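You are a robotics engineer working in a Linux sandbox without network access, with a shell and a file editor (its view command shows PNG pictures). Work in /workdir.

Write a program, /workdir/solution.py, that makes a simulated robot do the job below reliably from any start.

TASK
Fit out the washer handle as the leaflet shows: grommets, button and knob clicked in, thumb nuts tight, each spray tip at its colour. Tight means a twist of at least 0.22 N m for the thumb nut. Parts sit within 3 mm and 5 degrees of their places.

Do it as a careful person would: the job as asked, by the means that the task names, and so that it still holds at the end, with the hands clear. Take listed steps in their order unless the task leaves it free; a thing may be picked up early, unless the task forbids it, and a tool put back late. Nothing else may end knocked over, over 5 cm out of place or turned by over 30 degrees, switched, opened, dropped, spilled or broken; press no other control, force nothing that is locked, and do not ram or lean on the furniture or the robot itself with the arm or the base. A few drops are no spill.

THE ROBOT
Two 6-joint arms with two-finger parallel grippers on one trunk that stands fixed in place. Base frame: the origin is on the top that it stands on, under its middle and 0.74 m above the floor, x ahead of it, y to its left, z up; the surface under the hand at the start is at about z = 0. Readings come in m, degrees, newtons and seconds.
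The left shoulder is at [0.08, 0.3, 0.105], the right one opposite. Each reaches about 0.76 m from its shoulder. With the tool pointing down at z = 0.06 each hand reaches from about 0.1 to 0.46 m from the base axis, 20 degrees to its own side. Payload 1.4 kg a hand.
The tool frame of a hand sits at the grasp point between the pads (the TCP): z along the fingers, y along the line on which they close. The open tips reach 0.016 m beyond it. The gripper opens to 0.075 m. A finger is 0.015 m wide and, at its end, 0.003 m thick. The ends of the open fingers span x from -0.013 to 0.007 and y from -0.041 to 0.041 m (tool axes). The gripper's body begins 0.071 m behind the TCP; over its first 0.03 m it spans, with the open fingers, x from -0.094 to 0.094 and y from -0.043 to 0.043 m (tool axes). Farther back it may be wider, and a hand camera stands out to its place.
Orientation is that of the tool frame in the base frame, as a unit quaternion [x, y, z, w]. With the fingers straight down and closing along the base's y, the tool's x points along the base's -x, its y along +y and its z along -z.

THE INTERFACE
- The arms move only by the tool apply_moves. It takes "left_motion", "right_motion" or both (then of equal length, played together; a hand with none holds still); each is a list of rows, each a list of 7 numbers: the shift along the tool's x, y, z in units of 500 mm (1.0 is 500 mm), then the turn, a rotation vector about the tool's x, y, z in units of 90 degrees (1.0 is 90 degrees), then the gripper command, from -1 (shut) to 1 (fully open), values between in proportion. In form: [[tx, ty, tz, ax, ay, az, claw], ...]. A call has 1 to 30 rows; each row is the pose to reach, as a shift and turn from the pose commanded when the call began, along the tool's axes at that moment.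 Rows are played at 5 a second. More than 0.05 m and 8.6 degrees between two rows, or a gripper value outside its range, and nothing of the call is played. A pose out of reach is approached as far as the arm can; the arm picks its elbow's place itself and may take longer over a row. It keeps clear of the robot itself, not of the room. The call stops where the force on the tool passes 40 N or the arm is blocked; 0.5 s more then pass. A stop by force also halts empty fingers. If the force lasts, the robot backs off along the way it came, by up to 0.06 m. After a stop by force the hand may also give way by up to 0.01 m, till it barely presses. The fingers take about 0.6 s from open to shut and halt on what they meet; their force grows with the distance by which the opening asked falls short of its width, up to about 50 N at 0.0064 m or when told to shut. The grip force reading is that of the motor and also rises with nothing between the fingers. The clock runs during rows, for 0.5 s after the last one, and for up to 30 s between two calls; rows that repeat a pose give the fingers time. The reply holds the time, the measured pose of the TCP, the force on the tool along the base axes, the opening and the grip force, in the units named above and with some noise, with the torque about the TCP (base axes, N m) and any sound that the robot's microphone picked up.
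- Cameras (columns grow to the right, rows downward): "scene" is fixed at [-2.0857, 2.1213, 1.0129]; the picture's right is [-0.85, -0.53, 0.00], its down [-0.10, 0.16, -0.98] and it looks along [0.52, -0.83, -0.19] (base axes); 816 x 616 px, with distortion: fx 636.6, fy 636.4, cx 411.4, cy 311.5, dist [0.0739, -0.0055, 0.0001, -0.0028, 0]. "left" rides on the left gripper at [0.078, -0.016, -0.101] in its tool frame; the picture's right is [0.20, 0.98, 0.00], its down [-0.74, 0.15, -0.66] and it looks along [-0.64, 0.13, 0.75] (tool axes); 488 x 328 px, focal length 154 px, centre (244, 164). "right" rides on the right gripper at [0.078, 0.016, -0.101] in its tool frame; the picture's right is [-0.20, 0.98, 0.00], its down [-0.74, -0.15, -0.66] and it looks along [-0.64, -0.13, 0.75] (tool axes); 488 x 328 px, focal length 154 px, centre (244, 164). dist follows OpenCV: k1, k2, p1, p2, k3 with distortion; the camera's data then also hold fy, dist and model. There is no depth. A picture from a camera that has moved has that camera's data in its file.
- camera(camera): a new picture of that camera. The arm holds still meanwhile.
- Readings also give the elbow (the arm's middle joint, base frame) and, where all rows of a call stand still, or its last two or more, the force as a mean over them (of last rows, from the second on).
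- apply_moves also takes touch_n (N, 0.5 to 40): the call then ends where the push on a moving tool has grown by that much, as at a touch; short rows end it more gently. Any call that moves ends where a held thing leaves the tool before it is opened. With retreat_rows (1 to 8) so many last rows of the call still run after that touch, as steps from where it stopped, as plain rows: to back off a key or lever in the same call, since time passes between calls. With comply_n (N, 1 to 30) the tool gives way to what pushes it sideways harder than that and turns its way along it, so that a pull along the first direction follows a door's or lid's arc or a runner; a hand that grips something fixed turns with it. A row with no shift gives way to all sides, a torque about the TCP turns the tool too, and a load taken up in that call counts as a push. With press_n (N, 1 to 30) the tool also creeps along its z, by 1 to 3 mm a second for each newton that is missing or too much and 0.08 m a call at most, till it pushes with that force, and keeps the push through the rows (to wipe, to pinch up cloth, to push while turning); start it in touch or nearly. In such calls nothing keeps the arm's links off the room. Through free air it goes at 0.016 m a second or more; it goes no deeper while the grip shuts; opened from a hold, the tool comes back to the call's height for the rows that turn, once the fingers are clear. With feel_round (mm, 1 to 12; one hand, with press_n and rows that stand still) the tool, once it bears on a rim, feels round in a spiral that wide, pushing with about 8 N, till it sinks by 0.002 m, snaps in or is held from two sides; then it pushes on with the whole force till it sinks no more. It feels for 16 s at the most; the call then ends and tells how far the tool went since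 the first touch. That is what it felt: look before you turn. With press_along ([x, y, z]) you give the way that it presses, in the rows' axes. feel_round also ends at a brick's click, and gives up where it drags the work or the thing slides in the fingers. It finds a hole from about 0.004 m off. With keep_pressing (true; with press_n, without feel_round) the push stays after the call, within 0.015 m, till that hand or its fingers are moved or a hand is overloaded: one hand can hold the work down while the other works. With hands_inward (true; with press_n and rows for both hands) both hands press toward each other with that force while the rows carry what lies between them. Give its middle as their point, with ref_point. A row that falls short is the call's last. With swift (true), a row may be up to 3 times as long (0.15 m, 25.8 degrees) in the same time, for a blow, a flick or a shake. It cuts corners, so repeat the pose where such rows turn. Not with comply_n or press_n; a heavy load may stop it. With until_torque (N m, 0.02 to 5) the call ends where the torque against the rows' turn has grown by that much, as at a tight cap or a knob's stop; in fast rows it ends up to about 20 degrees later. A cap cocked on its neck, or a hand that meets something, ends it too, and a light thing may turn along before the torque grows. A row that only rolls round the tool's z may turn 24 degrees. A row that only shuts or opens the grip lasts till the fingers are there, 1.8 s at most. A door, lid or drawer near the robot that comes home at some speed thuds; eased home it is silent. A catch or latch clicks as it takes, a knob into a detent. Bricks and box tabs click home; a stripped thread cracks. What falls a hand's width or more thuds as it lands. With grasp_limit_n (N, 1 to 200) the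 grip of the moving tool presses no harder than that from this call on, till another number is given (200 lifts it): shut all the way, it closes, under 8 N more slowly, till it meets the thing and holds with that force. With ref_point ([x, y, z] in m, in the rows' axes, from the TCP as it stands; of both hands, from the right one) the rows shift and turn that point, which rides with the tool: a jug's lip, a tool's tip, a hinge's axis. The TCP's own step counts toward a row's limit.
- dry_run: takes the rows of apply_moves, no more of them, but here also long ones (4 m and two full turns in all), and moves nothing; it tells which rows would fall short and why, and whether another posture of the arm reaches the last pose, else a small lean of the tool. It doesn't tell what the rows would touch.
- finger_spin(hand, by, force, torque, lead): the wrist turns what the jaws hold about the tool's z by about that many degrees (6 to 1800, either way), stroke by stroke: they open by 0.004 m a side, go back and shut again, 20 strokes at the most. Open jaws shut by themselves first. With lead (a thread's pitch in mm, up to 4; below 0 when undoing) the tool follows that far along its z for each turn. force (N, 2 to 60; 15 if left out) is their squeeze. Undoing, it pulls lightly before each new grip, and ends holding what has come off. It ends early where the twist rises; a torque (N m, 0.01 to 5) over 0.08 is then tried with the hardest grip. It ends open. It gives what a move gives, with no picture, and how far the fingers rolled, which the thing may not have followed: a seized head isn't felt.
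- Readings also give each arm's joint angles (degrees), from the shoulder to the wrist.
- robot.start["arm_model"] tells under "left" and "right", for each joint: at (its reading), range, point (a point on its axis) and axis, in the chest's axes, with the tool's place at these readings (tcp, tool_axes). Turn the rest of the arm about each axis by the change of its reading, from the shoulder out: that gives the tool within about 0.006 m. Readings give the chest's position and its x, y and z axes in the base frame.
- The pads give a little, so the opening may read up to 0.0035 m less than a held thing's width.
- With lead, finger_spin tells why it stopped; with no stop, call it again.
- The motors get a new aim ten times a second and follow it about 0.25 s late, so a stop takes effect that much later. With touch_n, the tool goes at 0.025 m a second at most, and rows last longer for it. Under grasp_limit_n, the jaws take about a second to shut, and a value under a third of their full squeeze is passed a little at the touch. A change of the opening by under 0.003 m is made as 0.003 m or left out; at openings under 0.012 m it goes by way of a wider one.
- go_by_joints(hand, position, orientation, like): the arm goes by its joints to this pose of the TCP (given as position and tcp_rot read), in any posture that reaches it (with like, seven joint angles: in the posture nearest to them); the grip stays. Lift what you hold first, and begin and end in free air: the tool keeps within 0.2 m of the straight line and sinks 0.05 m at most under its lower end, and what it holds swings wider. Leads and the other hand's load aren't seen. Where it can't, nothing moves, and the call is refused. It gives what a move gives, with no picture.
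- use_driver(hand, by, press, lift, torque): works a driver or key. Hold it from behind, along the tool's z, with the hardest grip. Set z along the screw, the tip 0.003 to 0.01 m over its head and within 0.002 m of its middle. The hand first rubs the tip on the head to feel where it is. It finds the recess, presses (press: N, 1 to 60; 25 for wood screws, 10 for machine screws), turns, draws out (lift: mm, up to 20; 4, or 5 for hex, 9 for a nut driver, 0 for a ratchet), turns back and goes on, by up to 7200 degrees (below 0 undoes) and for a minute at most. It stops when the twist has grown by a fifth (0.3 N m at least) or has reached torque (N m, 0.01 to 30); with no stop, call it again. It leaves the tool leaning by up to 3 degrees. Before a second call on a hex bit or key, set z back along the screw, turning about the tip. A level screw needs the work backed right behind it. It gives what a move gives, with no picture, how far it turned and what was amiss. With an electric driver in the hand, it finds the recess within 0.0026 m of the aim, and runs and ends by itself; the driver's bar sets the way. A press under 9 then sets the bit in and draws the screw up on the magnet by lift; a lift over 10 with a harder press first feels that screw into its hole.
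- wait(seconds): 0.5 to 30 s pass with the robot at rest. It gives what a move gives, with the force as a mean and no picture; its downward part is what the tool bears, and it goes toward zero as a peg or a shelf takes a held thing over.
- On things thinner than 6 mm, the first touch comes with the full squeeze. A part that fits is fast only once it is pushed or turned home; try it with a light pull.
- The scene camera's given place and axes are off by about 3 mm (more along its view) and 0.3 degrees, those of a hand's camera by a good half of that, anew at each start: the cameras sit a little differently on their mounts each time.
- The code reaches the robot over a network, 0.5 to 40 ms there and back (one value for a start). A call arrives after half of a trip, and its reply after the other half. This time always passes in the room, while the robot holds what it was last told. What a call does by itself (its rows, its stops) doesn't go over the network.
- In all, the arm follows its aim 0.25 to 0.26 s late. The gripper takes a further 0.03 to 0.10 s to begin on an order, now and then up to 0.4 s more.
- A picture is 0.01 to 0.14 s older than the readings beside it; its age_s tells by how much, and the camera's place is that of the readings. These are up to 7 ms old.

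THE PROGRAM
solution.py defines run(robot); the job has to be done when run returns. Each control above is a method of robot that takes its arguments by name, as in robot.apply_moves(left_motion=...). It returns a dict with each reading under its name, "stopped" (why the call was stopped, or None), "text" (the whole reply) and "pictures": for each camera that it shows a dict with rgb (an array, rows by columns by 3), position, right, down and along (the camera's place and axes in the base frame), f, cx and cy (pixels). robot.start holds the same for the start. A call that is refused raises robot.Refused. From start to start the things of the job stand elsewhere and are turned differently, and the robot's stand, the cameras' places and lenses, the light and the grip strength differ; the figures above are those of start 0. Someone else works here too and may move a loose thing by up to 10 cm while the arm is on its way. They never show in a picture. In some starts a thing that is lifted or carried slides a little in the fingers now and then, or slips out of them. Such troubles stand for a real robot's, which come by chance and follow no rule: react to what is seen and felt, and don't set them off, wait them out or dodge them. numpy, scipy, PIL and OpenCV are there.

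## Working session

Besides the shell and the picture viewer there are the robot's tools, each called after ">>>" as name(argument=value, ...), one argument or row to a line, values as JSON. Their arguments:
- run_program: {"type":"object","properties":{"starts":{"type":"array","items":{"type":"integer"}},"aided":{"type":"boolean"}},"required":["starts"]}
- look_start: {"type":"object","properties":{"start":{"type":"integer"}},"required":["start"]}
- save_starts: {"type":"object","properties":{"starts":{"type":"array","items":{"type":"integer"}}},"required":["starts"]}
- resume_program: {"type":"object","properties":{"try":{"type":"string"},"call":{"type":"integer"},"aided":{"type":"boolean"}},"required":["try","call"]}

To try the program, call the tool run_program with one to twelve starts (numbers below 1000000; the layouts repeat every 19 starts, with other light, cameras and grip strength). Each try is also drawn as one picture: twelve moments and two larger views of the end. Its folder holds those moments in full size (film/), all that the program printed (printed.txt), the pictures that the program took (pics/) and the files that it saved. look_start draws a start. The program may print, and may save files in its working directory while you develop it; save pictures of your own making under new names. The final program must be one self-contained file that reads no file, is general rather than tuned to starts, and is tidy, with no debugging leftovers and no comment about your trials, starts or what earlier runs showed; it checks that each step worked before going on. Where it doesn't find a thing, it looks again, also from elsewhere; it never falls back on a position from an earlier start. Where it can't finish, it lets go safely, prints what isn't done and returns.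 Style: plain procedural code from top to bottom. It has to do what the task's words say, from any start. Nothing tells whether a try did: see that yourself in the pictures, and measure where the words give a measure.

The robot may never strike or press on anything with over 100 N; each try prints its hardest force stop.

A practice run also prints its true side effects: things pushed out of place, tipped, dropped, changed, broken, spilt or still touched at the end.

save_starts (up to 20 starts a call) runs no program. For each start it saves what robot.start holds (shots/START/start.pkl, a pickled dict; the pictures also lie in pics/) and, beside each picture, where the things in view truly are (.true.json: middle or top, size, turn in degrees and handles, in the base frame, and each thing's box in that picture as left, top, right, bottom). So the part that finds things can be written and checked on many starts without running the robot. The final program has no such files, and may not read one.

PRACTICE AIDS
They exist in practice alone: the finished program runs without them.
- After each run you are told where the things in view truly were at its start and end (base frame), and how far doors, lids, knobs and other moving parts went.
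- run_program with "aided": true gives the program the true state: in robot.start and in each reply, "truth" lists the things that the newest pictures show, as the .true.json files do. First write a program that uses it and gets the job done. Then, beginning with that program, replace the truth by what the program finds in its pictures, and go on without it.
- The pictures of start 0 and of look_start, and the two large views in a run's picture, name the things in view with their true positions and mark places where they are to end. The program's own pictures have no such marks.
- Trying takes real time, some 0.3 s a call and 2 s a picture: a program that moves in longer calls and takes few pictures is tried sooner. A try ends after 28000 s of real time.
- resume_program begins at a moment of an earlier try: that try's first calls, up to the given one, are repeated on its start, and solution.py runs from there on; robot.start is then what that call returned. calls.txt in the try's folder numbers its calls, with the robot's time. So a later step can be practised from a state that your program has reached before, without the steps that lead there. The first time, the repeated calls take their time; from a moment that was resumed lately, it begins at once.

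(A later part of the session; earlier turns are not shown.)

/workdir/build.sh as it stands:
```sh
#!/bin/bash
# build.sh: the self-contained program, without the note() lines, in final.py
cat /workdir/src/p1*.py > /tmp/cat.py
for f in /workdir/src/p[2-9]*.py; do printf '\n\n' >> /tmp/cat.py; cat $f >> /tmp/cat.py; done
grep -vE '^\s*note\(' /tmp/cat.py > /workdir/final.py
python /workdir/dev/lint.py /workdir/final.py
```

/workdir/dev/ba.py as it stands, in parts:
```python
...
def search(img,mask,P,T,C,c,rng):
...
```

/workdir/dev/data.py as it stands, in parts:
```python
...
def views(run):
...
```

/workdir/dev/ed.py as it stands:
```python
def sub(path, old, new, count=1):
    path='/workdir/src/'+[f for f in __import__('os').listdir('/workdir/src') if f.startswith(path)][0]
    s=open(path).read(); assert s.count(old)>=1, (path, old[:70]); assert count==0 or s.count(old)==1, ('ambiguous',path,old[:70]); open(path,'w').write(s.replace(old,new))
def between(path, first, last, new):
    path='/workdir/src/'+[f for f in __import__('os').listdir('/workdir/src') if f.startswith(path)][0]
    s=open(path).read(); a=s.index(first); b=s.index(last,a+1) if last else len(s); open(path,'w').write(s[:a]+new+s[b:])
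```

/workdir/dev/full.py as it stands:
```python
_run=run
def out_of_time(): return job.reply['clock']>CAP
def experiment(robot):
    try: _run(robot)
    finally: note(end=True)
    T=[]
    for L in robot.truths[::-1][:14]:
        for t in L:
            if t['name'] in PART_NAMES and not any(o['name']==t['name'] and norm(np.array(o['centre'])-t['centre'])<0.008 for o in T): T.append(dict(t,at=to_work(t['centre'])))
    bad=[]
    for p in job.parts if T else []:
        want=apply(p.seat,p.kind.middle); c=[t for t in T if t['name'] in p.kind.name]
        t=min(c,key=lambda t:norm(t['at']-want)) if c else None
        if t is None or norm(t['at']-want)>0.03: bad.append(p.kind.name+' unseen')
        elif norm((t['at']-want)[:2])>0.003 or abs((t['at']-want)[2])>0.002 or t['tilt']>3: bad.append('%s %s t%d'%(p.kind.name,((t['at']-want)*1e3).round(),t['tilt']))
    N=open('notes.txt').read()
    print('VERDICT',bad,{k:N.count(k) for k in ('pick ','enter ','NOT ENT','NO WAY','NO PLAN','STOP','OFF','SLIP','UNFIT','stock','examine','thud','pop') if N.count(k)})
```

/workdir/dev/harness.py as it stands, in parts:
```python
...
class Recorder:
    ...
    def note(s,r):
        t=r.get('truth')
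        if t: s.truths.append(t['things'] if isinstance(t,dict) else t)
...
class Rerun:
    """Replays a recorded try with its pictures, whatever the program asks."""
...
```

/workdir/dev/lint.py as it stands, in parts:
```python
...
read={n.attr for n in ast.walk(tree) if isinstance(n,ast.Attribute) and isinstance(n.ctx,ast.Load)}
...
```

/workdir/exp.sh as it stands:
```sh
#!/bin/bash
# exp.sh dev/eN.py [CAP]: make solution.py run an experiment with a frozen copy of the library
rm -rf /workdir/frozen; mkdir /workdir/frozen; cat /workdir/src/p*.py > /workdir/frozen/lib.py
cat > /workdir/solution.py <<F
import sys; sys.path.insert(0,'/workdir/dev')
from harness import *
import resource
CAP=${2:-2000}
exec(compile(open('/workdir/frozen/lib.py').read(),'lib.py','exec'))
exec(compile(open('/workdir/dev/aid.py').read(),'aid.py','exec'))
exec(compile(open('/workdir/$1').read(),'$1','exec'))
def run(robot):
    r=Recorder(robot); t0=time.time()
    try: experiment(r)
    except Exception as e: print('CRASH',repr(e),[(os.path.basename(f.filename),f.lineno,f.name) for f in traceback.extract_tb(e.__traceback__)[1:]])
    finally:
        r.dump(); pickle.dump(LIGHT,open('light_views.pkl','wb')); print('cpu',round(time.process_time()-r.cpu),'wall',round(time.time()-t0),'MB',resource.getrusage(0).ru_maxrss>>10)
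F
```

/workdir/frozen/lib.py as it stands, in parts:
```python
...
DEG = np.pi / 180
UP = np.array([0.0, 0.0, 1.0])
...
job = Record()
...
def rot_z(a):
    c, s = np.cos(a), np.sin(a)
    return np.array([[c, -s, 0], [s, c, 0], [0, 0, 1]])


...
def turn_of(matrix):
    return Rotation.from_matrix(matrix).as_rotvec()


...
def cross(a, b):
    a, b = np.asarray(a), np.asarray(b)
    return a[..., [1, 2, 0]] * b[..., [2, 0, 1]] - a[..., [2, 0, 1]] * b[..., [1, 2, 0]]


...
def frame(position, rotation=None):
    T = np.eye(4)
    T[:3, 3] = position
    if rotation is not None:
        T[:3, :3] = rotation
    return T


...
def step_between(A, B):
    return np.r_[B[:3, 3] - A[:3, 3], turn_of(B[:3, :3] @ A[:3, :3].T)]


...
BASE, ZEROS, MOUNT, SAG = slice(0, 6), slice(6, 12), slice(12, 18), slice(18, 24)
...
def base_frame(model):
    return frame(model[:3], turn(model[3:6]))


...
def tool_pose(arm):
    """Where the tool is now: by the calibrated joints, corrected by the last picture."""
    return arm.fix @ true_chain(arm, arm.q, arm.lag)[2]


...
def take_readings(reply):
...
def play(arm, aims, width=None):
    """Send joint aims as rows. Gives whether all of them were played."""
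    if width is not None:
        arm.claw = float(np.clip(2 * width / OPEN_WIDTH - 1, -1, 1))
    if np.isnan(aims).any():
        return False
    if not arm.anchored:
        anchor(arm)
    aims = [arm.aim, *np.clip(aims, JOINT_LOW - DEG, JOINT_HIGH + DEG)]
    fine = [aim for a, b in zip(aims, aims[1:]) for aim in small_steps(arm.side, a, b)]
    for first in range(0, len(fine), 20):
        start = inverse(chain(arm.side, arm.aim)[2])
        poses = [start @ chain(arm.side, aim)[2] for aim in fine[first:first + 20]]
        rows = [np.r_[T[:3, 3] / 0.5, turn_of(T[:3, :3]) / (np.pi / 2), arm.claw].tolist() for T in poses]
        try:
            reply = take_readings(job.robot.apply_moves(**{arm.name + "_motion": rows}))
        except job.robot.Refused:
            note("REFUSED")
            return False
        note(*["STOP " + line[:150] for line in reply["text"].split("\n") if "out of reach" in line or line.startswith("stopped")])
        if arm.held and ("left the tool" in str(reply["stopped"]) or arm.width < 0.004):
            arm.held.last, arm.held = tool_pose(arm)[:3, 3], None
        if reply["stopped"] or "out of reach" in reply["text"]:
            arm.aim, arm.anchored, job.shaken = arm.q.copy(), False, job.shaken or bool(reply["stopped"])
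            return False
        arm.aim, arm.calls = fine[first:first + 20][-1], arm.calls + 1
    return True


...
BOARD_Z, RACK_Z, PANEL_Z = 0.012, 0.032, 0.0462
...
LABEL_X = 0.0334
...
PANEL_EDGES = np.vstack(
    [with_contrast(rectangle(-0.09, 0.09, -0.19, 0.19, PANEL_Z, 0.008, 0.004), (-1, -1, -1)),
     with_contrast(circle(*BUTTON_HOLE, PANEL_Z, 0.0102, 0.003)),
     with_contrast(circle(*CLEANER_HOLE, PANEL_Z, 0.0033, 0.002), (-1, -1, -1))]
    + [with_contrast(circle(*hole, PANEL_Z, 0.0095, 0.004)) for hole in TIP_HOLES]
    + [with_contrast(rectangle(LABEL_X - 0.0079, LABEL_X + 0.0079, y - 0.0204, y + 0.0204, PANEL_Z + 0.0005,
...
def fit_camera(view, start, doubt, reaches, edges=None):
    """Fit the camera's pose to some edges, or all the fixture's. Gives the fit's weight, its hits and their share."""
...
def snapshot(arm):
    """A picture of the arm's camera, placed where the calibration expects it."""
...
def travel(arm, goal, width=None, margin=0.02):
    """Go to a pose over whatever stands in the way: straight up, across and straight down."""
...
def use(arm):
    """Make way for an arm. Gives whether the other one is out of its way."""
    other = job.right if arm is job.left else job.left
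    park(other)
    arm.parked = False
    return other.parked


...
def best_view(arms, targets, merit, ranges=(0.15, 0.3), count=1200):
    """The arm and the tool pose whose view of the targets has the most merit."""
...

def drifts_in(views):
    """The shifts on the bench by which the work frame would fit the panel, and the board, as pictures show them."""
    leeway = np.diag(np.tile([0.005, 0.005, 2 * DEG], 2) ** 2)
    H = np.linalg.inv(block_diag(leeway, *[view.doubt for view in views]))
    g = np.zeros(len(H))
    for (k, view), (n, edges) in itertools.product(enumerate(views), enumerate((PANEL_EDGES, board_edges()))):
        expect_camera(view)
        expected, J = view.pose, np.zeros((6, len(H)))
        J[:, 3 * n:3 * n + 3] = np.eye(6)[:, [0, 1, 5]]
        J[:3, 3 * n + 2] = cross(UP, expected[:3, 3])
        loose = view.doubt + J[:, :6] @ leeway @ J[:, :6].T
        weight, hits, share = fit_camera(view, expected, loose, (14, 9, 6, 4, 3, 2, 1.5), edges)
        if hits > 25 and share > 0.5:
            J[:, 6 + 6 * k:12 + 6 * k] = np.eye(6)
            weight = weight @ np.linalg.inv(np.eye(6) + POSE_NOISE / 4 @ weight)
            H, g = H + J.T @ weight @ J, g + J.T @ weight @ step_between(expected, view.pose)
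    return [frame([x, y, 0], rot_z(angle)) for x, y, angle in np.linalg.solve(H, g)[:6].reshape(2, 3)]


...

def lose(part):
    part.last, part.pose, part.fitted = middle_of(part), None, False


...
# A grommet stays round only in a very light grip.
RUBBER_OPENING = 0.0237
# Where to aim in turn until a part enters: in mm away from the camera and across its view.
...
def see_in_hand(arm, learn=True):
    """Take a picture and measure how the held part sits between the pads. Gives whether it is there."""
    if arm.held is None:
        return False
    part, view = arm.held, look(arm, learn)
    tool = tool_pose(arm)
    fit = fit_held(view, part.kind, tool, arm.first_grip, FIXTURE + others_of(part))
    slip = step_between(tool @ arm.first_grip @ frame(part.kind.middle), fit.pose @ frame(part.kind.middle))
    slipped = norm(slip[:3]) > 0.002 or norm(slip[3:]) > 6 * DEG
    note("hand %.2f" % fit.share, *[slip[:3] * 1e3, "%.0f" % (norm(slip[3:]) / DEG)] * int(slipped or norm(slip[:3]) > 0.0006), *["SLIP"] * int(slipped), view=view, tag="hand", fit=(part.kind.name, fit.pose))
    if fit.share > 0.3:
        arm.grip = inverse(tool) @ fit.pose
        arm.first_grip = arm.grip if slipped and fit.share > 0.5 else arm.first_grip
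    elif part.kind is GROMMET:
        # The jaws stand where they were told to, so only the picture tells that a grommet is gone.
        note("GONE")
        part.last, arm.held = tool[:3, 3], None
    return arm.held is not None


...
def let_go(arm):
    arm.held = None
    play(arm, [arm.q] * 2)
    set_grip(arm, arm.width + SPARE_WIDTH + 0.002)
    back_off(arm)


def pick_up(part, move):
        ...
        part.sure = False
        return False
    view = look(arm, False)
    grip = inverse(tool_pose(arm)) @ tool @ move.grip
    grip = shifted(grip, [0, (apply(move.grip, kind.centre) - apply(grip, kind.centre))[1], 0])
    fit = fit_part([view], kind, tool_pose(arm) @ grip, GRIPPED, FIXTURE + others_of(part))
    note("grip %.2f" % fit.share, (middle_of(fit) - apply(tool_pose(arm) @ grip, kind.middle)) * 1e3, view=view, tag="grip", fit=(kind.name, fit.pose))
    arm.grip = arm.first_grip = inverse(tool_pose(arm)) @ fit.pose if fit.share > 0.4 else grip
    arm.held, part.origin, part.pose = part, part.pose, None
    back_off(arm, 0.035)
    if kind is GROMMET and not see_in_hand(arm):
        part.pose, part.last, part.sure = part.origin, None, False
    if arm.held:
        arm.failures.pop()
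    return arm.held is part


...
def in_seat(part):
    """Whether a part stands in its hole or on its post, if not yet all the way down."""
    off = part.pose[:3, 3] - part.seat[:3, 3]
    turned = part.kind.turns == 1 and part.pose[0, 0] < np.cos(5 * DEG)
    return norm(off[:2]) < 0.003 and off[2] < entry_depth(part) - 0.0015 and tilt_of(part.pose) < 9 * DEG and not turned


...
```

```bash
cd /workdir/dev; cat > /tmp/ed2.py <<'EOF'
exec(open('ed.py').read())
between('p1','''        if arm.held and ("left the tool"''','''        arm.aim, arm.calls = fine''','''        slipped = re.search(r"row (\\d+).*left the tool", reply["text"])
        if arm.held and (slipped or arm.width < 0.004):
            arm.held.last = tool_pose(arm)[:3, 3]
        if arm.width < 0.004:
            arm.held = None
        if reply["stopped"] or "out of reach" in reply["text"]:
            arm.aim, arm.anchored = arm.q.copy(), False
            job.shaken |= bool(reply["stopped"]) and not slipped
            # A part that has only shifted between the pads ends a call too.
            rest = fine[first + int(slipped[1]):] if slipped else []
            return bool(slipped) and play(arm, [arm.q] * 3) and bool(arm.held) and play(arm, rest)
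''')
between('p7','def drifts_in','def lose(part)','''def drift_in(views):
    """The shift and turn on the bench by which the work frame would fit the panel, as pictures show it."""
    leeway = np.diag(np.array([0.004, 0.004, 1.5 * DEG]) ** 2)
    H, g = np.linalg.inv(leeway), np.zeros(3)
    for view in views:
        expected, J = view.pose, np.eye(6)[:, [0, 1, 5]]
        J[:3, 2] = cross(UP, expected[:3, 3])
        weight, hits, share = fit_camera(view, expected, view.doubt + J @ leeway @ J.T, (14, 9, 6, 4, 3, 2, 1.5), PANEL_EDGES)
        if hits > 60 and share > 0.5:
            weight = weight @ np.linalg.inv(np.eye(6) + view.doubt @ weight)
            H, g = H + J.T @ weight @ J, g + J.T @ weight @ step_between(expected, view.pose)
    x, y, angle = np.linalg.solve(H, g)
    return frame([x, y, 0], rot_z(angle))


def realign():
    """The handle lies loose on its board. Measure how far it has been pushed, and move the work frame with it."""
    job.shaken, views = False, []
    for middle in (0.06, 0, -0.06):
        marks = np.array([(x, middle + y, PANEL_Z) for x in (-0.04, LABEL_X, 0.06) for y in (-0.05, 0, 0.05)])
        _, arm, pose = best_view(job.arms, marks, lambda arm, poses, seen: np.minimum(seen, 1).sum(1), (0.14, 0.2))
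        if pose is not None and use(arm) and travel(arm, pose):
            views.append(snapshot(arm))
    drift = drift_in(views)
    note("realign", len(views), drift[:2, 3] * 1e3, "%.2f" % (drift[1, 0] / DEG), end=True)
    job.board = drift @ job.board
    for arm in job.arms:
        for model in (arm.model, arm.mean):
            base = drift @ base_frame(model)
            model[BASE] = np.r_[base[:3, 3], turn_of(base[:3, :3])]
        arm.sightings = [(q, lag, torque, drift @ seen, weight) for q, lag, torque, seen, weight in arm.sightings]
        arm.fix = np.eye(4)
    for part in job.parts:
        if part.pose is not None and not in_seat(part):
            part.pose = drift @ part.pose


''')
sub('p7','RUBBER_OPENING = 0.0237','RUBBER_OPENING = 0.0234')
sub('p7','''        part.last, arm.held = tool[:3, 3], None
''','''        part.last = tool[:3, 3] if part.last is None else part.last
        let_go(arm)
''')
sub('p7','''    arm.held, part.origin, part.pose = part, part.pose, None
''','''    arm.held, part.origin, part.pose, part.last = part, part.pose, None, None
''')
EOF
python /tmp/ed2.py; cd ..; ./build.sh; sed -n '/^def play/,/^def friction_of/p' src/p1_core.py
```

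```text
unused globals []
attributes never read set()
2375 lines; longer than 130: []
def play(arm, aims, width=None):
    """Send joint aims as rows. Gives whether all of them were played."""
    if width is not None:
        arm.claw = float(np.clip(2 * width / OPEN_WIDTH - 1, -1, 1))
    if np.isnan(aims).any():
        return False
    if not arm.anchored:
        anchor(arm)
    aims = [arm.aim, *np.clip(aims, JOINT_LOW - DEG, JOINT_HIGH + DEG)]
    fine = [aim for a, b in zip(aims, aims[1:]) for aim in small_steps(arm.side, a, b)]
    for first in range(0, len(fine), 20):
        start = inverse(chain(arm.side, arm.aim)[2])
        poses = [start @ chain(arm.side, aim)[2] for aim in fine[first:first + 20]]
        rows = [np.r_[T[:3, 3] / 0.5, turn_of(T[:3, :3]) / (np.pi / 2), arm.claw].tolist() for T in poses]
        try:
            reply = take_readings(job.robot.apply_moves(**{arm.name + "_motion": rows}))
        except job.robot.Refused:
            note("REFUSED")
            return False
        note(*["STOP " + line[:150] for line in reply["text"].split("\n") if "out of reach" in line or line.startswith("stopped")])
        slipped = re.search(r"row (\d+).*left the tool", reply["text"])
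        if arm.held and (slipped or arm.width < 0.004):
            arm.held.last = tool_pose(arm)[:3, 3]
        if arm.width < 0.004:
            arm.held = None
        if reply["stopped"] or "out of reach" in reply["text"]:
            arm.aim, arm.anchored = arm.q.copy(), False
            job.shaken |= bool(reply["stopped"]) and not slipped
            # A part that has only shifted between the pads ends a call too.
            rest = fine[first + int(slipped[1]):] if slipped else []
            return bool(slipped) and play(arm, [arm.q] * 3) and bool(arm.held) and play(arm, rest)
        arm.aim, arm.calls = fine[first:first + 20][-1], arm.calls + 1
    return True


def friction_of(arm, q):
```

```bash
cd /workdir/dev; cat > /tmp/ed3.py <<'EOF'
exec(open('ed.py').read())
between('p1','''        slipped = re.search''','''        arm.aim, arm.calls = fine''','''        slipped, held = re.search(r"row (\\d+).*left the tool", reply["text"]), arm.held
        if slipped:
            take_readings(job.robot.wait(seconds=0.6))
        if held and (slipped or arm.width < 0.004):
            held.last, arm.held = tool_pose(arm)[:3, 3], held if arm.width > 0.004 else None
        if reply["stopped"] or "out of reach" in reply["text"]:
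            arm.aim, arm.anchored = arm.q.copy(), False
            job.shaken |= bool(reply["stopped"]) and not slipped
            # A part that has only shifted between the pads ends a call too; then the move goes on.
            rest = fine[first + int(slipped[1]):] if slipped and arm.held is held else None
            return rest is not None and (not rest or play(arm, rest))
''')
EOF
python /tmp/ed3.py; cd ..; ./build.sh; ./exp.sh dev/full.py 3000
```

```text
unused globals []
attributes never read set()
2375 lines; longer than 130: []
```

>>> run_program(
  starts=[38,20,22,24,26,27,29,33,35,36],
  aided=true,
)

```text
start 38: the program ran to its end; ended at 1391 s after 1024 calls; force stops 0; side effects: none; picture: runs/022_start38/film.png
truly, at the start (base frame, m): washer handle middle [0.289, 0.24, 0.037], turned -90.0 degrees; spray tip middle [0.36, -0.1, 0.033], turned -90.0 degrees; spray tip middle [0.341, -0.137, 0.029], turned 57.0 degrees; hose hook middle [0.07, 0.601, 0.016], turned -71.0 degrees; gun holder middle [0.246, 0.671, 0.039], turned -31.0 degrees; grommet middle [0.428, -0.066, 0.02], turned 51.0 degrees; thumb nut middle [0.177, 0.551, 0.021], turned 11.0 degrees; thumb nut middle [0.266, 0.553, 0.021], turned -134.0 degrees; stop button middle [0.361, 0.576, 0.024], turned 117.0 degrees; soap knob middle [0.406, 0.652, 0.021], turned 64.0 degrees; handle panel leaflet middle [0.563, 0.258, 0.133], turned -91.0 degrees; handle board middle [0.285, 0.24, 0.016], turned -90.0 degrees; orange t-shirt middle [0.566, -0.134, 0.046], its own corners (two of the hem, then the upper outer ends) [[0.468, -0.091, 0.002], [0.5, -0.11, 0.001], [0.47, -0.174, 0.03], [0.47, -0.159, 0.004]], the middle of its top edge [0.625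, -0.155, 0.079], 12% lying open; folded orange t-shirt middle [0.143, -0.171, -0.17], turned -179.0 degrees; folded orange t-shirt middle [0.148, -0.165, -0.189], turned 179.0 degrees
truly, at the end (base frame, m): washer handle middle [0.287, 0.241, 0.037], turned -90.0 degrees; spray tip middle [0.323, 0.341, 0.055], turned -14.0 degrees; spray tip middle [0.324, 0.141, 0.055], turned -35.0 degrees; hose hook middle [0.236, 0.385, 0.073], turned -90.0 degrees; gun holder middle [0.227, 0.096, 0.072], turned -90.0 degrees; tip cleaner middle [0.224, 0.176, 0.049], turned 113.0 degrees; grommet middle [0.324, 0.141, 0.047], turned 95.0 degrees; grommet middle [0.324, 0.241, 0.047], turned -32.0 degrees; grommet middle [0.324, 0.291, 0.047], turned -1.0 degrees; grommet middle [0.323, 0.341, 0.047], turned 16.0 degrees; grommet middle [0.324, 0.191, 0.047], turned 122.0 degrees; thumb nut middle [0.203, 0.386, 0.063], turned -55.0 degrees; thumb nut middle [0.204, 0.096, 0.063], turned 53.0 degrees; stop button middle [0.223, 0.306, 0.048], turned 10.0 degrees; soap knob middle [0.224, 0.241, 0.056], turned 112.0 degrees; handle board middle [0.285, 0.24, 0.016], turned -90.0 degrees
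All parts are fitted.
VERDICT ['soap knob unseen'] {'pick ': 25, 'enter ': 27, 'NOT ENT': 1, 'NO WAY': 1, 'OFF': 1, 'UNFIT': 33, 'stock': 1, 'examine': 10}
cpu 64 wall 2625 MB 220

start 20: the program ran to its end; ended at 1549 s after 1088 calls; force stops 0; side effects: none; picture: runs/022_start20/film.png
truly, at the start (base frame, m): washer handle middle [0.339, 0.09, 0.037], turned -90.0 degrees; spray tip middle [0.325, -0.296, 0.029], turned -104.0 degrees; spray tip middle [0.408, -0.229, 0.033], turned 10.0 degrees; spray tip middle [0.131, -0.238, 0.017], turned 179.0 degrees; spray tip middle [0.36, -0.25, 0.033], turned -90.0 degrees; spray tip middle [0.262, -0.229, 0.033], turned -50.0 degrees; hose hook middle [0.152, 0.416, 0.035], turned 71.0 degrees; gun holder middle [0.383, 0.35, 0.038], turned -90.0 degrees; tip cleaner middle [0.393, -0.295, 0.033], turned 14.0 degrees; grommet middle [0.219, -0.145, 0.02], turned -176.0 degrees; grommet middle [0.308, -0.211, 0.02], turned -176.0 degrees; grommet middle [0.335, -0.17, 0.02], turned -90.0 degrees; grommet middle [0.395, -0.17, 0.02], turned -90.0 degrees; grommet middle [0.438, -0.173, 0.02], turned -15.0 degrees; thumb nut middle [0.26, 0.511, 0.021], turned 60.0 degrees; thumb nut middle [0.301, 0.44, 0.021], turned -27.0 degrees
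truly, at the end (base frame, m): washer handle middle [0.338, 0.092, 0.037], turned -90.0 degrees; spray tip middle [0.374, 0.192, 0.055], turned -49.0 degrees; spray tip middle [0.374, 0.142, 0.055], turned -95.0 degrees; spray tip middle [0.373, -0.008, 0.055], turned 10.0 degrees; hose hook middle [0.287, 0.238, 0.073], turned -89.0 degrees; gun holder middle [0.277, -0.052, 0.072], turned -90.0 degrees; grommet middle [0.374, 0.142, 0.047], turned -143.0 degrees; grommet middle [0.374, -0.008, 0.047], turned 118.0 degrees; grommet middle [0.374, 0.192, 0.047], turned -43.0 degrees; grommet middle [0.374, 0.092, 0.047], turned -63.0 degrees; grommet middle [0.374, 0.042, 0.047], turned 27.0 degrees; thumb nut middle [0.253, -0.053, 0.063], turned -60.0 degrees; thumb nut middle [0.255, 0.237, 0.063], turned -57.0 degrees; soap knob middle [0.274, 0.092, 0.056], turned -156.0 degrees; blue tray middle [0.195, 0.53, -0.196], turned -90.0 degrees; folded orange t-shirt middle [0.193, -0.321, -0.17], turned -179.0 degrees
All parts are fitted.
VERDICT ['stop button unseen', 'soap knob unseen'] {'pick ': 24, 'enter ': 27, 'OFF': 4, 'UNFIT': 18, 'stock': 2, 'examine': 10}
cpu 103 wall 2840 MB 449

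start 22: the program ran to its end; ended at 1346 s after 942 calls; force stops 0; side effects: none; picture: runs/022_start22/film.png
truly, at the start (base frame, m): washer handle middle [0.339, -0.01, 0.037], turned -90.0 degrees; spray tip middle [0.296, -0.327, 0.032], turned 86.0 degrees; spray tip middle [0.41, -0.35, 0.033], turned -90.0 degrees; spray tip middle [0.185, -0.302, 0.029], turned 92.0 degrees; spray tip middle [0.36, -0.35, 0.033], turned -90.0 degrees; spray tip middle [0.26, -0.35, 0.033], turned -90.0 degrees; hose hook middle [0.253, 0.25, 0.04], turned -90.0 degrees; gun holder middle [0.403, 0.249, 0.038], turned 84.0 degrees; tip cleaner middle [0.383, -0.387, 0.033], turned 9.0 degrees; grommet middle [0.155, -0.237, 0.008], turned 156.0 degrees; grommet middle [0.275, -0.282, 0.02], turned 22.0 degrees; grommet middle [0.335, -0.27, 0.02], turned -90.0 degrees; grommet middle [0.395, -0.27, 0.02], turned -90.0 degrees; grommet middle [0.455, -0.27, 0.02], turned -90.0 degrees; thumb nut middle [0.15, 0.276, 0.009], turned 175.0 degrees; thumb nut middle [0.29, 0.33, 0.021], turned -90.0 degrees
truly, at the end (base frame, m): washer handle middle [0.337, -0.009, 0.037], turned -90.0 degrees; spray tip middle [0.374, 0.091, 0.055], turned -76.0 degrees; spray tip middle [0.373, 0.04, 0.055], turned -50.0 degrees; spray tip middle [0.373, -0.009, 0.055], turned 163.0 degrees; spray tip middle [0.373, -0.059, 0.055], turned -41.0 degrees; spray tip middle [0.373, -0.109, 0.055], turned -50.0 degrees; hose hook middle [0.286, 0.137, 0.073], turned -90.0 degrees; gun holder middle [0.275, -0.154, 0.072], turned -90.0 degrees; tip cleaner middle [0.272, -0.074, 0.049], turned 47.0 degrees; grommet middle [0.373, -0.109, 0.047], turned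 -173.0 degrees; grommet middle [0.373, -0.059, 0.047], turned 53.0 degrees; grommet middle [0.373, 0.041, 0.047], turned -55.0 degrees; grommet middle [0.373, 0.091, 0.047], turned -40.0 degrees; grommet middle [0.373, -0.009, 0.047], turned -20.0 degrees; thumb nut middle [0.253, 0.136, 0.063], turned 128.0 degrees; thumb nut middle [0.253, -0.154, 0.063], turned 174.0 degrees
All parts are fitted.
VERDICT ['stop button unseen', 'soap knob unseen'] {'pick ': 19, 'enter ': 19, 'OFF': 6, 'UNFIT': 6, 'stock': 2, 'examine': 6}
cpu 77 wall 2508 MB 422

start 24: the program ran to its end; ended at 1366 s after 965 calls; force stops 0; side effects: none; picture: runs/022_start24/film.png
truly, at the start (base frame, m): washer handle middle [0.339, 0.09, 0.037], turned -90.0 degrees; spray tip middle [0.425, -0.281, 0.029], turned 119.0 degrees; spray tip middle [0.355, -0.212, 0.029], turned -167.0 degrees; hose hook middle [0.124, 0.448, 0.028], turned -161.0 degrees; gun holder middle [0.457, 0.476, 0.038], turned -16.0 degrees; tip cleaner middle [0.342, -0.298, 0.033], turned -65.0 degrees; grommet middle [0.333, -0.15, 0.02], turned 132.0 degrees; grommet middle [0.392, -0.158, 0.02], turned -113.0 degrees; grommet middle [0.455, -0.17, 0.02], turned -90.0 degrees; thumb nut middle [0.257, 0.347, 0.021], turned 74.0 degrees; thumb nut middle [0.311, 0.478, 0.021], turned -97.0 degrees; stop button middle [0.342, 0.42, 0.024], turned 20.0 degrees; soap knob middle [0.484, 0.334, 0.021], turned -75.0 degrees; orange t-shirt middle [0.616, -0.284, 0.046], its own corners (two of the hem, then the upper outer ends) [[0.518, -0.241, 0.002], [0.55, -0.26, 0.001], [0.52, -0.324, 0.03], [0.52, -0.309, 0.004]], the middle of its top edge [0.675, -0.305, 0.079], 12% lying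 open; handle board middle [0.335, 0.09, 0.016], turned -90.0 degrees; handle panel leaflet middle [0.618, 0.103, 0.133], turned -89.0 degrees
truly, at the end (base frame, m): washer handle middle [0.338, 0.091, 0.037], turned -90.0 degrees; spray tip middle [0.374, 0.191, 0.055], turned 1.0 degrees; spray tip middle [0.375, 0.14, 0.055], turned 123.0 degrees; spray tip middle [0.375, 0.09, 0.056], turned -142.0 degrees; hose hook middle [0.287, 0.236, 0.073], turned -90.0 degrees; gun holder middle [0.277, -0.053, 0.072], turned -90.0 degrees; tip cleaner middle [0.274, 0.025, 0.049], turned -10.0 degrees; grommet middle [0.374, -0.009, 0.047], turned 94.0 degrees; grommet middle [0.374, 0.141, 0.047], turned -43.0 degrees; grommet middle [0.374, 0.191, 0.047], turned -175.0 degrees; grommet middle [0.374, 0.091, 0.048], turned -74.0 degrees; grommet middle [0.374, 0.041, 0.047], turned -73.0 degrees; thumb nut middle [0.254, 0.236, 0.063], turned 2.0 degrees; thumb nut middle [0.254, -0.054, 0.063], turned 131.0 degrees; soap knob middle [0.274, 0.091, 0.056], turned -136.0 degrees; blue tray middle [0.195, 0.53, -0.196], turned -90.0 degrees
All parts are fitted.
VERDICT ['stop button unseen', 'soap knob unseen'] {'pick ': 19, 'enter ': 20, 'OFF': 5, 'SLIP': 3, 'UNFIT': 15, 'stock': 2, 'examine': 5, 'pop': 2}
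cpu 54 wall 2585 MB 218

start 26: the program ran to its end; ended at 1630 s after 1207 calls; force stops 1, the hardest at 40 N; side effects: none; picture: runs/022_start26/film.png
truly, at the start (base frame, m): washer handle middle [0.339, 0.09, 0.037], turned -90.0 degrees; spray tip middle [0.302, -0.21, 0.029], turned -11.0 degrees; spray tip middle [0.382, -0.22, 0.029], turned -49.0 degrees; spray tip middle [0.34, -0.295, 0.029], turned 10.0 degrees; hose hook middle [0.204, 0.39, 0.04], turned -99.0 degrees; gun holder middle [0.368, 0.52, 0.038], turned 177.0 degrees; tip cleaner middle [0.406, -0.308, 0.033], turned -125.0 degrees; grommet middle [0.335, -0.17, 0.02], turned -90.0 degrees; grommet middle [0.392, -0.144, 0.02], turned -4.0 degrees; grommet middle [0.455, -0.17, 0.02], turned -90.0 degrees; thumb nut middle [0.212, 0.46, 0.021], turned -156.0 degrees; thumb nut middle [0.294, 0.537, 0.016], turned 178.0 degrees; stop button middle [0.326, 0.422, 0.024], turned 103.0 degrees; soap knob middle [0.418, 0.333, 0.021], turned 37.0 degrees; orange t-shirt middle [0.616, -0.284, 0.046], its own corners (two of the hem, then the upper outer ends) [[0.518, -0.241, 0.002], [0.55, -0.26, 0.001], [0.52, -0.324, 0.03], [0.52, -0.309, 0.004]], the middle of its top edge [0.675, -0.305, 0.079], 12% lying open; handle board middle [0.335, 0.09, 0.016], turned -90.0 degrees
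truly, at the end (base frame, m): washer handle middle [0.339, 0.092, 0.037], turned -90.0 degrees; spray tip middle [0.376, 0.192, 0.055], turned 40.0 degrees; hose hook middle [0.289, 0.238, 0.073], turned -91.0 degrees; gun holder middle [0.276, -0.052, 0.072], turned -90.0 degrees; grommet middle [0.374, -0.008, 0.047], turned -59.0 degrees; grommet middle [0.375, 0.142, 0.048], turned -48.0 degrees; grommet middle [0.376, 0.192, 0.047], turned -51.0 degrees; grommet middle [0.375, 0.092, 0.047], turned -18.0 degrees; grommet middle [0.375, 0.042, 0.047], turned -63.0 degrees; thumb nut middle [0.256, 0.238, 0.063], turned 122.0 degrees; soap knob middle [0.275, 0.093, 0.056], turned -15.0 degrees; blue tray middle [0.195, 0.53, -0.196], turned -90.0 degrees
All parts are fitted.
VERDICT [] {'pick ': 23, 'enter ': 26, 'NOT ENT': 2, 'STOP': 3, 'OFF': 12, 'SLIP': 2, 'UNFIT': 18, 'stock': 2, 'examine': 6, 'pop': 1}
cpu 72 wall 2841 MB 443

start 27: the program ran to its end; ended at 1825 s after 1302 calls; force stops 0; side effects: none; picture: runs/022_start27/film.png
truly, at the start (base frame, m): washer handle middle [0.337, 0.095, 0.037], turned -89.0 degrees; spray tip middle [0.318, -0.282, 0.029], turned -22.0 degrees; spray tip middle [0.447, -0.292, 0.029], turned 158.0 degrees; spray tip middle [0.361, -0.224, 0.033], turned -26.0 degrees; hose hook middle [0.269, 0.351, 0.04], turned -92.0 degrees; gun holder middle [0.486, 0.394, 0.038], turned 3.0 degrees; tip cleaner middle [0.413, -0.342, 0.021], turned 116.0 degrees; grommet middle [0.369, -0.184, 0.02], turned 175.0 degrees; grommet middle [0.419, -0.203, 0.02], turned -90.0 degrees; grommet middle [0.486, -0.154, 0.02], turned -159.0 degrees; thumb nut middle [0.151, 0.436, 0.009], turned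 45.0 degrees; thumb nut middle [0.299, 0.466, 0.021], turned 128.0 degrees; stop button middle [0.354, 0.511, 0.024], turned -94.0 degrees; soap knob middle [0.399, 0.338, 0.021], turned -56.0 degrees; orange t-shirt middle [0.616, -0.284, 0.046], its own corners (two of the hem, then the upper outer ends) [[0.518, -0.241, 0.002], [0.55, -0.26, 0.001], [0.52, -0.324, 0.03], [0.52, -0.309, 0.004]], the middle of its top edge [0.675, -0.305, 0.079], 12% lying open; handle board middle [0.333, 0.095, 0.016], turned -89.0 degrees
truly, at the end (base frame, m): washer handle middle [0.337, 0.096, 0.037], turned -90.0 degrees; spray tip middle [0.374, 0.047, 0.055], turned 81.0 degrees; spray tip middle [0.373, -0.003, 0.055], turned -50.0 degrees; hose hook middle [0.284, 0.241, 0.073], turned -90.0 degrees; gun holder middle [0.277, -0.048, 0.072], turned -90.0 degrees; tip cleaner middle [0.273, 0.031, 0.049], turned 169.0 degrees; thumb nut middle [0.252, 0.241, 0.063], turned -4.0 degrees; thumb nut middle [0.254, -0.049, 0.063], turned 4.0 degrees; soap knob middle [0.273, 0.096, 0.056], turned -103.0 degrees; blue tray middle [0.195, 0.53, -0.196], turned -90.0 degrees
All parts are fitted.
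VERDICT [] {'pick ': 23, 'enter ': 47, 'NOT ENT': 2, 'NO WAY': 3, 'OFF': 4, 'SLIP': 2, 'UNFIT': 16, 'stock': 2, 'examine': 10}
cpu 134 wall 3151 MB 442

start 29: the program ran to its end; ended at 1278 s after 942 calls; force stops 0; side effects: none; picture: runs/022_start29/film.png
truly, at the start (base frame, m): washer handle middle [0.339, 0.19, 0.037], turned -90.0 degrees; spray tip middle [0.418, -0.195, 0.029], turned 166.0 degrees; spray tip middle [0.36, -0.15, 0.033], turned -90.0 degrees; hose hook middle [0.105, 0.487, 0.028], turned -89.0 degrees; gun holder middle [0.416, 0.47, 0.038], turned 86.0 degrees; tip cleaner middle [0.389, -0.245, 0.021], turned -57.0 degrees; grommet middle [0.335, -0.07, 0.02], turned -90.0 degrees; grommet middle [0.395, -0.07, 0.02], turned -90.0 degrees; grommet middle [0.474, -0.047, 0.02], turned 5.0 degrees; thumb nut middle [0.205, 0.573, 0.021], turned -38.0 degrees; thumb nut middle [0.318, 0.581, 0.021], turned -173.0 degrees; stop button middle [0.402, 0.632, 0.013], turned 53.0 degrees; soap knob middle [0.504, 0.508, 0.016], turned 30.0 degrees; handle board middle [0.335, 0.19, 0.016], turned -90.0 degrees; handle panel leaflet middle [0.615, 0.19, 0.133], turned -90.0 degrees; orange t-shirt middle [0.616, -0.184, 0.046], its own corners (two of the hem, then the upper outer ends) [[0.518, -0.141, 0.002], [0.55, -0.16, 0.001], [0.52, -0.224, 0.03], [0.52, -0.209, 0.004]], the middle of its top edge [0.675, -0.205, 0.079], 12% lying open
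truly, at the end (base frame, m): washer handle middle [0.337, 0.191, 0.037], turned -90.0 degrees; spray tip middle [0.373, 0.291, 0.055], turned 2.0 degrees; spray tip middle [0.373, 0.241, 0.055], turned -154.0 degrees; spray tip middle [0.374, 0.191, 0.055], turned -32.0 degrees; spray tip middle [0.373, 0.141, 0.055], turned -60.0 degrees; spray tip middle [0.374, 0.092, 0.055], turned -57.0 degrees; hose hook middle [0.286, 0.335, 0.073], turned -90.0 degrees; gun holder middle [0.276, 0.047, 0.072], turned -90.0 degrees; tip cleaner middle [0.273, 0.126, 0.049], turned -3.0 degrees; grommet middle [0.374, 0.091, 0.047], turned -97.0 degrees; grommet middle [0.374, 0.141, 0.047], turned -52.0 degrees; grommet middle [0.374, 0.191, 0.047], turned -40.0 degrees; grommet middle [0.374, 0.241, 0.047], turned -45.0 degrees; grommet middle [0.374, 0.291, 0.047], turned 37.0 degrees; thumb nut middle [0.254, 0.336, 0.063], turned -118.0 degrees; thumb nut middle [0.254, 0.046, 0.063], turned 71.0 degrees
All parts are fitted.
VERDICT ['stop button unseen', 'soap knob unseen'] {'pick ': 18, 'enter ': 18, 'STOP': 1, 'OFF': 2, 'SLIP': 1, 'UNFIT': 8, 'stock': 1, 'examine': 3, 'pop': 2}
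cpu 53 wall 2430 MB 464

start 33: the program ran to its end; ended at 1380 s after 946 calls; force stops 0; side effects: none; picture: runs/022_start33/film.png
truly, at the start (base frame, m): washer handle middle [0.339, 0.04, 0.037], turned -90.0 degrees; spray tip middle [0.301, -0.266, 0.029], turned 60.0 degrees; spray tip middle [0.417, -0.347, 0.029], turned 87.0 degrees; spray tip middle [0.352, -0.344, 0.029], turned 64.0 degrees; hose hook middle [0.196, 0.305, 0.04], turned 103.0 degrees; gun holder middle [0.3, 0.434, 0.038], turned 90.0 degrees; tip cleaner middle [0.365, -0.389, 0.033], turned 11.0 degrees; grommet middle [0.154, -0.202, 0.008], turned -115.0 degrees; grommet middle [0.275, -0.22, 0.02], turned -90.0 degrees; grommet middle [0.352, -0.214, 0.02], turned -90.0 degrees; grommet middle [0.412, -0.241, 0.02], turned -159.0 degrees; grommet middle [0.485, -0.242, 0.02], turned 42.0 degrees; thumb nut middle [0.187, 0.406, 0.021], turned 176.0 degrees; thumb nut middle [0.29, 0.38, 0.021], turned -90.0 degrees; stop button middle [0.377, 0.428, 0.024], turned 119.0 degrees; soap knob middle [0.537, 0.314, 0.009], turned -140.0 degrees
truly, at the end (base frame, m): washer handle middle [0.338, 0.042, 0.037], turned -90.0 degrees; spray tip middle [0.374, 0.041, 0.055], turned 36.0 degrees; spray tip middle [0.374, -0.009, 0.055], turned 112.0 degrees; spray tip middle [0.374, -0.059, 0.055], turned -48.0 degrees; hose hook middle [0.287, 0.187, 0.073], turned -90.0 degrees; gun holder middle [0.276, -0.103, 0.072], turned -91.0 degrees; tip cleaner middle [0.273, -0.024, 0.049], turned 95.0 degrees; grommet middle [0.374, -0.009, 0.047], turned -96.0 degrees; grommet middle [0.374, -0.059, 0.047], turned -71.0 degrees; grommet middle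 [0.374, 0.041, 0.047], turned -108.0 degrees; thumb nut middle [0.254, -0.103, 0.063], turned 15.0 degrees; soap knob middle [0.274, 0.042, 0.056], turned 24.0 degrees; folded orange t-shirt middle [0.193, -0.371, -0.17], turned -179.0 degrees; blue tray middle [0.195, 0.48, -0.196], turned -90.0 degrees; folded orange t-shirt middle [0.198, -0.365, -0.189], turned 179.0 degrees; orange t-shirt middle [0.616, -0.334, 0.046], its own corners (two of the hem, then the upper outer ends) [[0.518, -0.291, 0.002], [0.55, -0.31, 0.001], [0.52, -0.374, 0.03], [0.52, -0.359, 0.004]], the middle of its top edge [0.675, -0.355, 0.079], 12% lying open
All parts are fitted.
VERDICT ['stop button unseen', 'soap knob unseen'] {'pick ': 24, 'enter ': 19, 'OFF': 3, 'SLIP': 2, 'UNFIT': 20, 'stock': 1, 'examine': 9}
cpu 69 wall 2499 MB 348

start 35: the program ran to its end; ended at 1991 s after 1254 calls; force stops 0; side effects: none; picture: runs/022_start35/film.png
truly, at the start (base frame, m): washer handle middle [0.339, 0.09, 0.037], turned -90.0 degrees; spray tip middle [0.316, -0.28, 0.029], turned 70.0 degrees; spray tip middle [0.41, -0.25, 0.033], turned -90.0 degrees; spray tip middle [0.124, -0.25, 0.017], turned 75.0 degrees; spray tip middle [0.36, -0.25, 0.033], turned -90.0 degrees; hose hook middle [0.152, 0.487, 0.028], turned 0.0 degrees; gun holder middle [0.383, 0.35, 0.038], turned -90.0 degrees; tip cleaner middle [0.347, -0.215, 0.033], turned -2.0 degrees; grommet middle [0.278, -0.191, 0.02], turned -149.0 degrees; grommet middle [0.335, -0.17, 0.02], turned -90.0 degrees; grommet middle [0.422, -0.195, 0.02], turned -179.0 degrees; grommet middle [0.473, -0.177, 0.02], turned 138.0 degrees; thumb nut middle [0.152, 0.395, 0.009], turned 59.0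 degrees; thumb nut middle [0.29, 0.43, 0.021], turned -90.0 degrees; stop button middle [0.318, 0.495, 0.024], turned 133.0 degrees; soap knob middle [0.461, 0.448, 0.021], turned 116.0 degrees
truly, at the end (base frame, m): washer handle middle [0.338, 0.091, 0.037], turned -90.0 degrees; spray tip middle [0.374, 0.191, 0.056], turned 59.0 degrees; spray tip middle [0.374, 0.141, 0.055], turned -34.0 degrees; spray tip middle [0.124, -0.25, 0.017], turned 75.0 degrees; spray tip middle [0.374, 0.041, 0.055], turned -60.0 degrees; spray tip middle [0.374, -0.009, 0.055], turned -64.0 degrees; hose hook middle [0.287, 0.236, 0.073], turned -90.0 degrees; gun holder middle [0.277, -0.053, 0.072], turned -90.0 degrees; tip cleaner middle [0.273, 0.026, 0.049], turned -8.0 degrees; grommet middle [0.374, -0.009, 0.047], turned 116.0 degrees; grommet middle [0.374, 0.141, 0.047], turned -108.0 degrees; grommet middle [0.375, 0.192, 0.048], turned -40.0 degrees; grommet middle [0.374, 0.041, 0.047], turned -168.0 degrees; grommet middle [0.374, 0.091, 0.047], turned -103.0 degrees; thumb nut middle [0.254, -0.053, 0.063], turned -61.0 degrees; thumb nut middle [0.254, 0.237, 0.063], turned -177.0 degrees
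Not done: green spray tip.
VERDICT ['stop button unseen', 'soap knob unseen', 'green spray tip unseen'] {'pick ': 25, 'enter ': 28, 'NOT ENT': 2, 'NO WAY': 57, 'STOP': 61, 'OFF': 3, 'SLIP': 2, 'UNFIT': 28, 'stock': 3, 'examine': 8, 'pop': 1}
cpu 282 wall 3281 MB 394

start 36: the program ran to its end; ended at 3058 s after 1855 calls; force stops 1, the hardest at 40 N; side effects: none; picture: runs/022_start36/film.png
truly, at the start (base frame, m): washer handle middle [0.339, 0.09, 0.037], turned -90.0 degrees; spray tip middle [0.332, -0.293, 0.023], turned -179.0 degrees; spray tip middle [0.423, -0.279, 0.029], turned -74.0 degrees; spray tip middle [0.139, -0.296, 0.017], turned -21.0 degrees; spray tip middle [0.376, -0.293, 0.029], turned -41.0 degrees; hose hook middle [0.202, 0.484, 0.04], turned -95.0 degrees; gun holder middle [0.437, 0.411, 0.038], turned -30.0 degrees; tip cleaner middle [0.282, -0.205, 0.033], turned 84.0 degrees; grommet middle [0.127, -0.199, 0.008], turned 169.0 degrees; grommet middle [0.275, -0.17, 0.02], turned -90.0 degrees; grommet middle [0.361, -0.219, 0.02], turned -80.0 degrees; grommet middle [0.387, -0.162, 0.02], turned 75.0 degrees; grommet middle [0.455, -0.17, 0.02], turned -90.0 degrees; thumb nut middle [0.19, 0.372, 0.021], turned -29.0 degrees; thumb nut middle [0.29, 0.43, 0.021], turned -90.0 degrees; stop button middle [0.34, 0.44, 0.024], turned -55.0 degrees
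truly, at the end (base frame, m): washer handle middle [0.337, 0.091, 0.037], turned -90.0 degrees; spray tip middle [0.375, 0.193, 0.046], turned -134.0 degrees; spray tip middle [0.373, 0.141, 0.055], turned -87.0 degrees; spray tip middle [0.139, -0.296, 0.017], turned -21.0 degrees; spray tip middle [0.376, -0.293, 0.029], turned -41.0 degrees; spray tip middle [0.26, -0.25, 0.033], turned -90.0 degrees; hose hook middle [0.286, 0.236, 0.073], turned -90.0 degrees; gun holder middle [0.277, -0.054, 0.072], turned -90.0 degrees; tip cleaner middle [0.282, -0.205, 0.033], turned 83.0 degrees; grommet middle [0.374, 0.141, 0.047], turned -63.0 degrees; thumb nut middle [0.254, 0.236, 0.063], turned -117.0 degrees; thumb nut middle [0.254, -0.054, 0.063], turned -168.0 degrees; stop button middle [0.274, 0.156, 0.048], turned -97.0 degrees; soap knob middle [0.274, 0.091, 0.056], turned 136.0 degrees; blue tray middle [0.195, 0.53, -0.196], turned -90.0 degrees; folded orange t-shirt middle [0.193, -0.321, -0.17], turned -179.0 degrees
Not done: red spray tip, green spray tip, white spray tip, blue spray tip, tip cleaner.
VERDICT ['grommet unseen', 'stop button unseen', 'soap knob unseen', 'red spray tip [ 2.  2. -9.] t29', 'green spray tip unseen', 'white spray tip unseen', 'blue spray tip unseen', 'tip cleaner unseen'] {'pick ': 20, 'enter ': 30, 'NOT ENT': 1, 'NO WAY': 4, 'STOP': 6, 'OFF': 6, 'UNFIT': 94, 'stock': 20, 'examine': 15}
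cpu 201 wall 4585 MB 471
```

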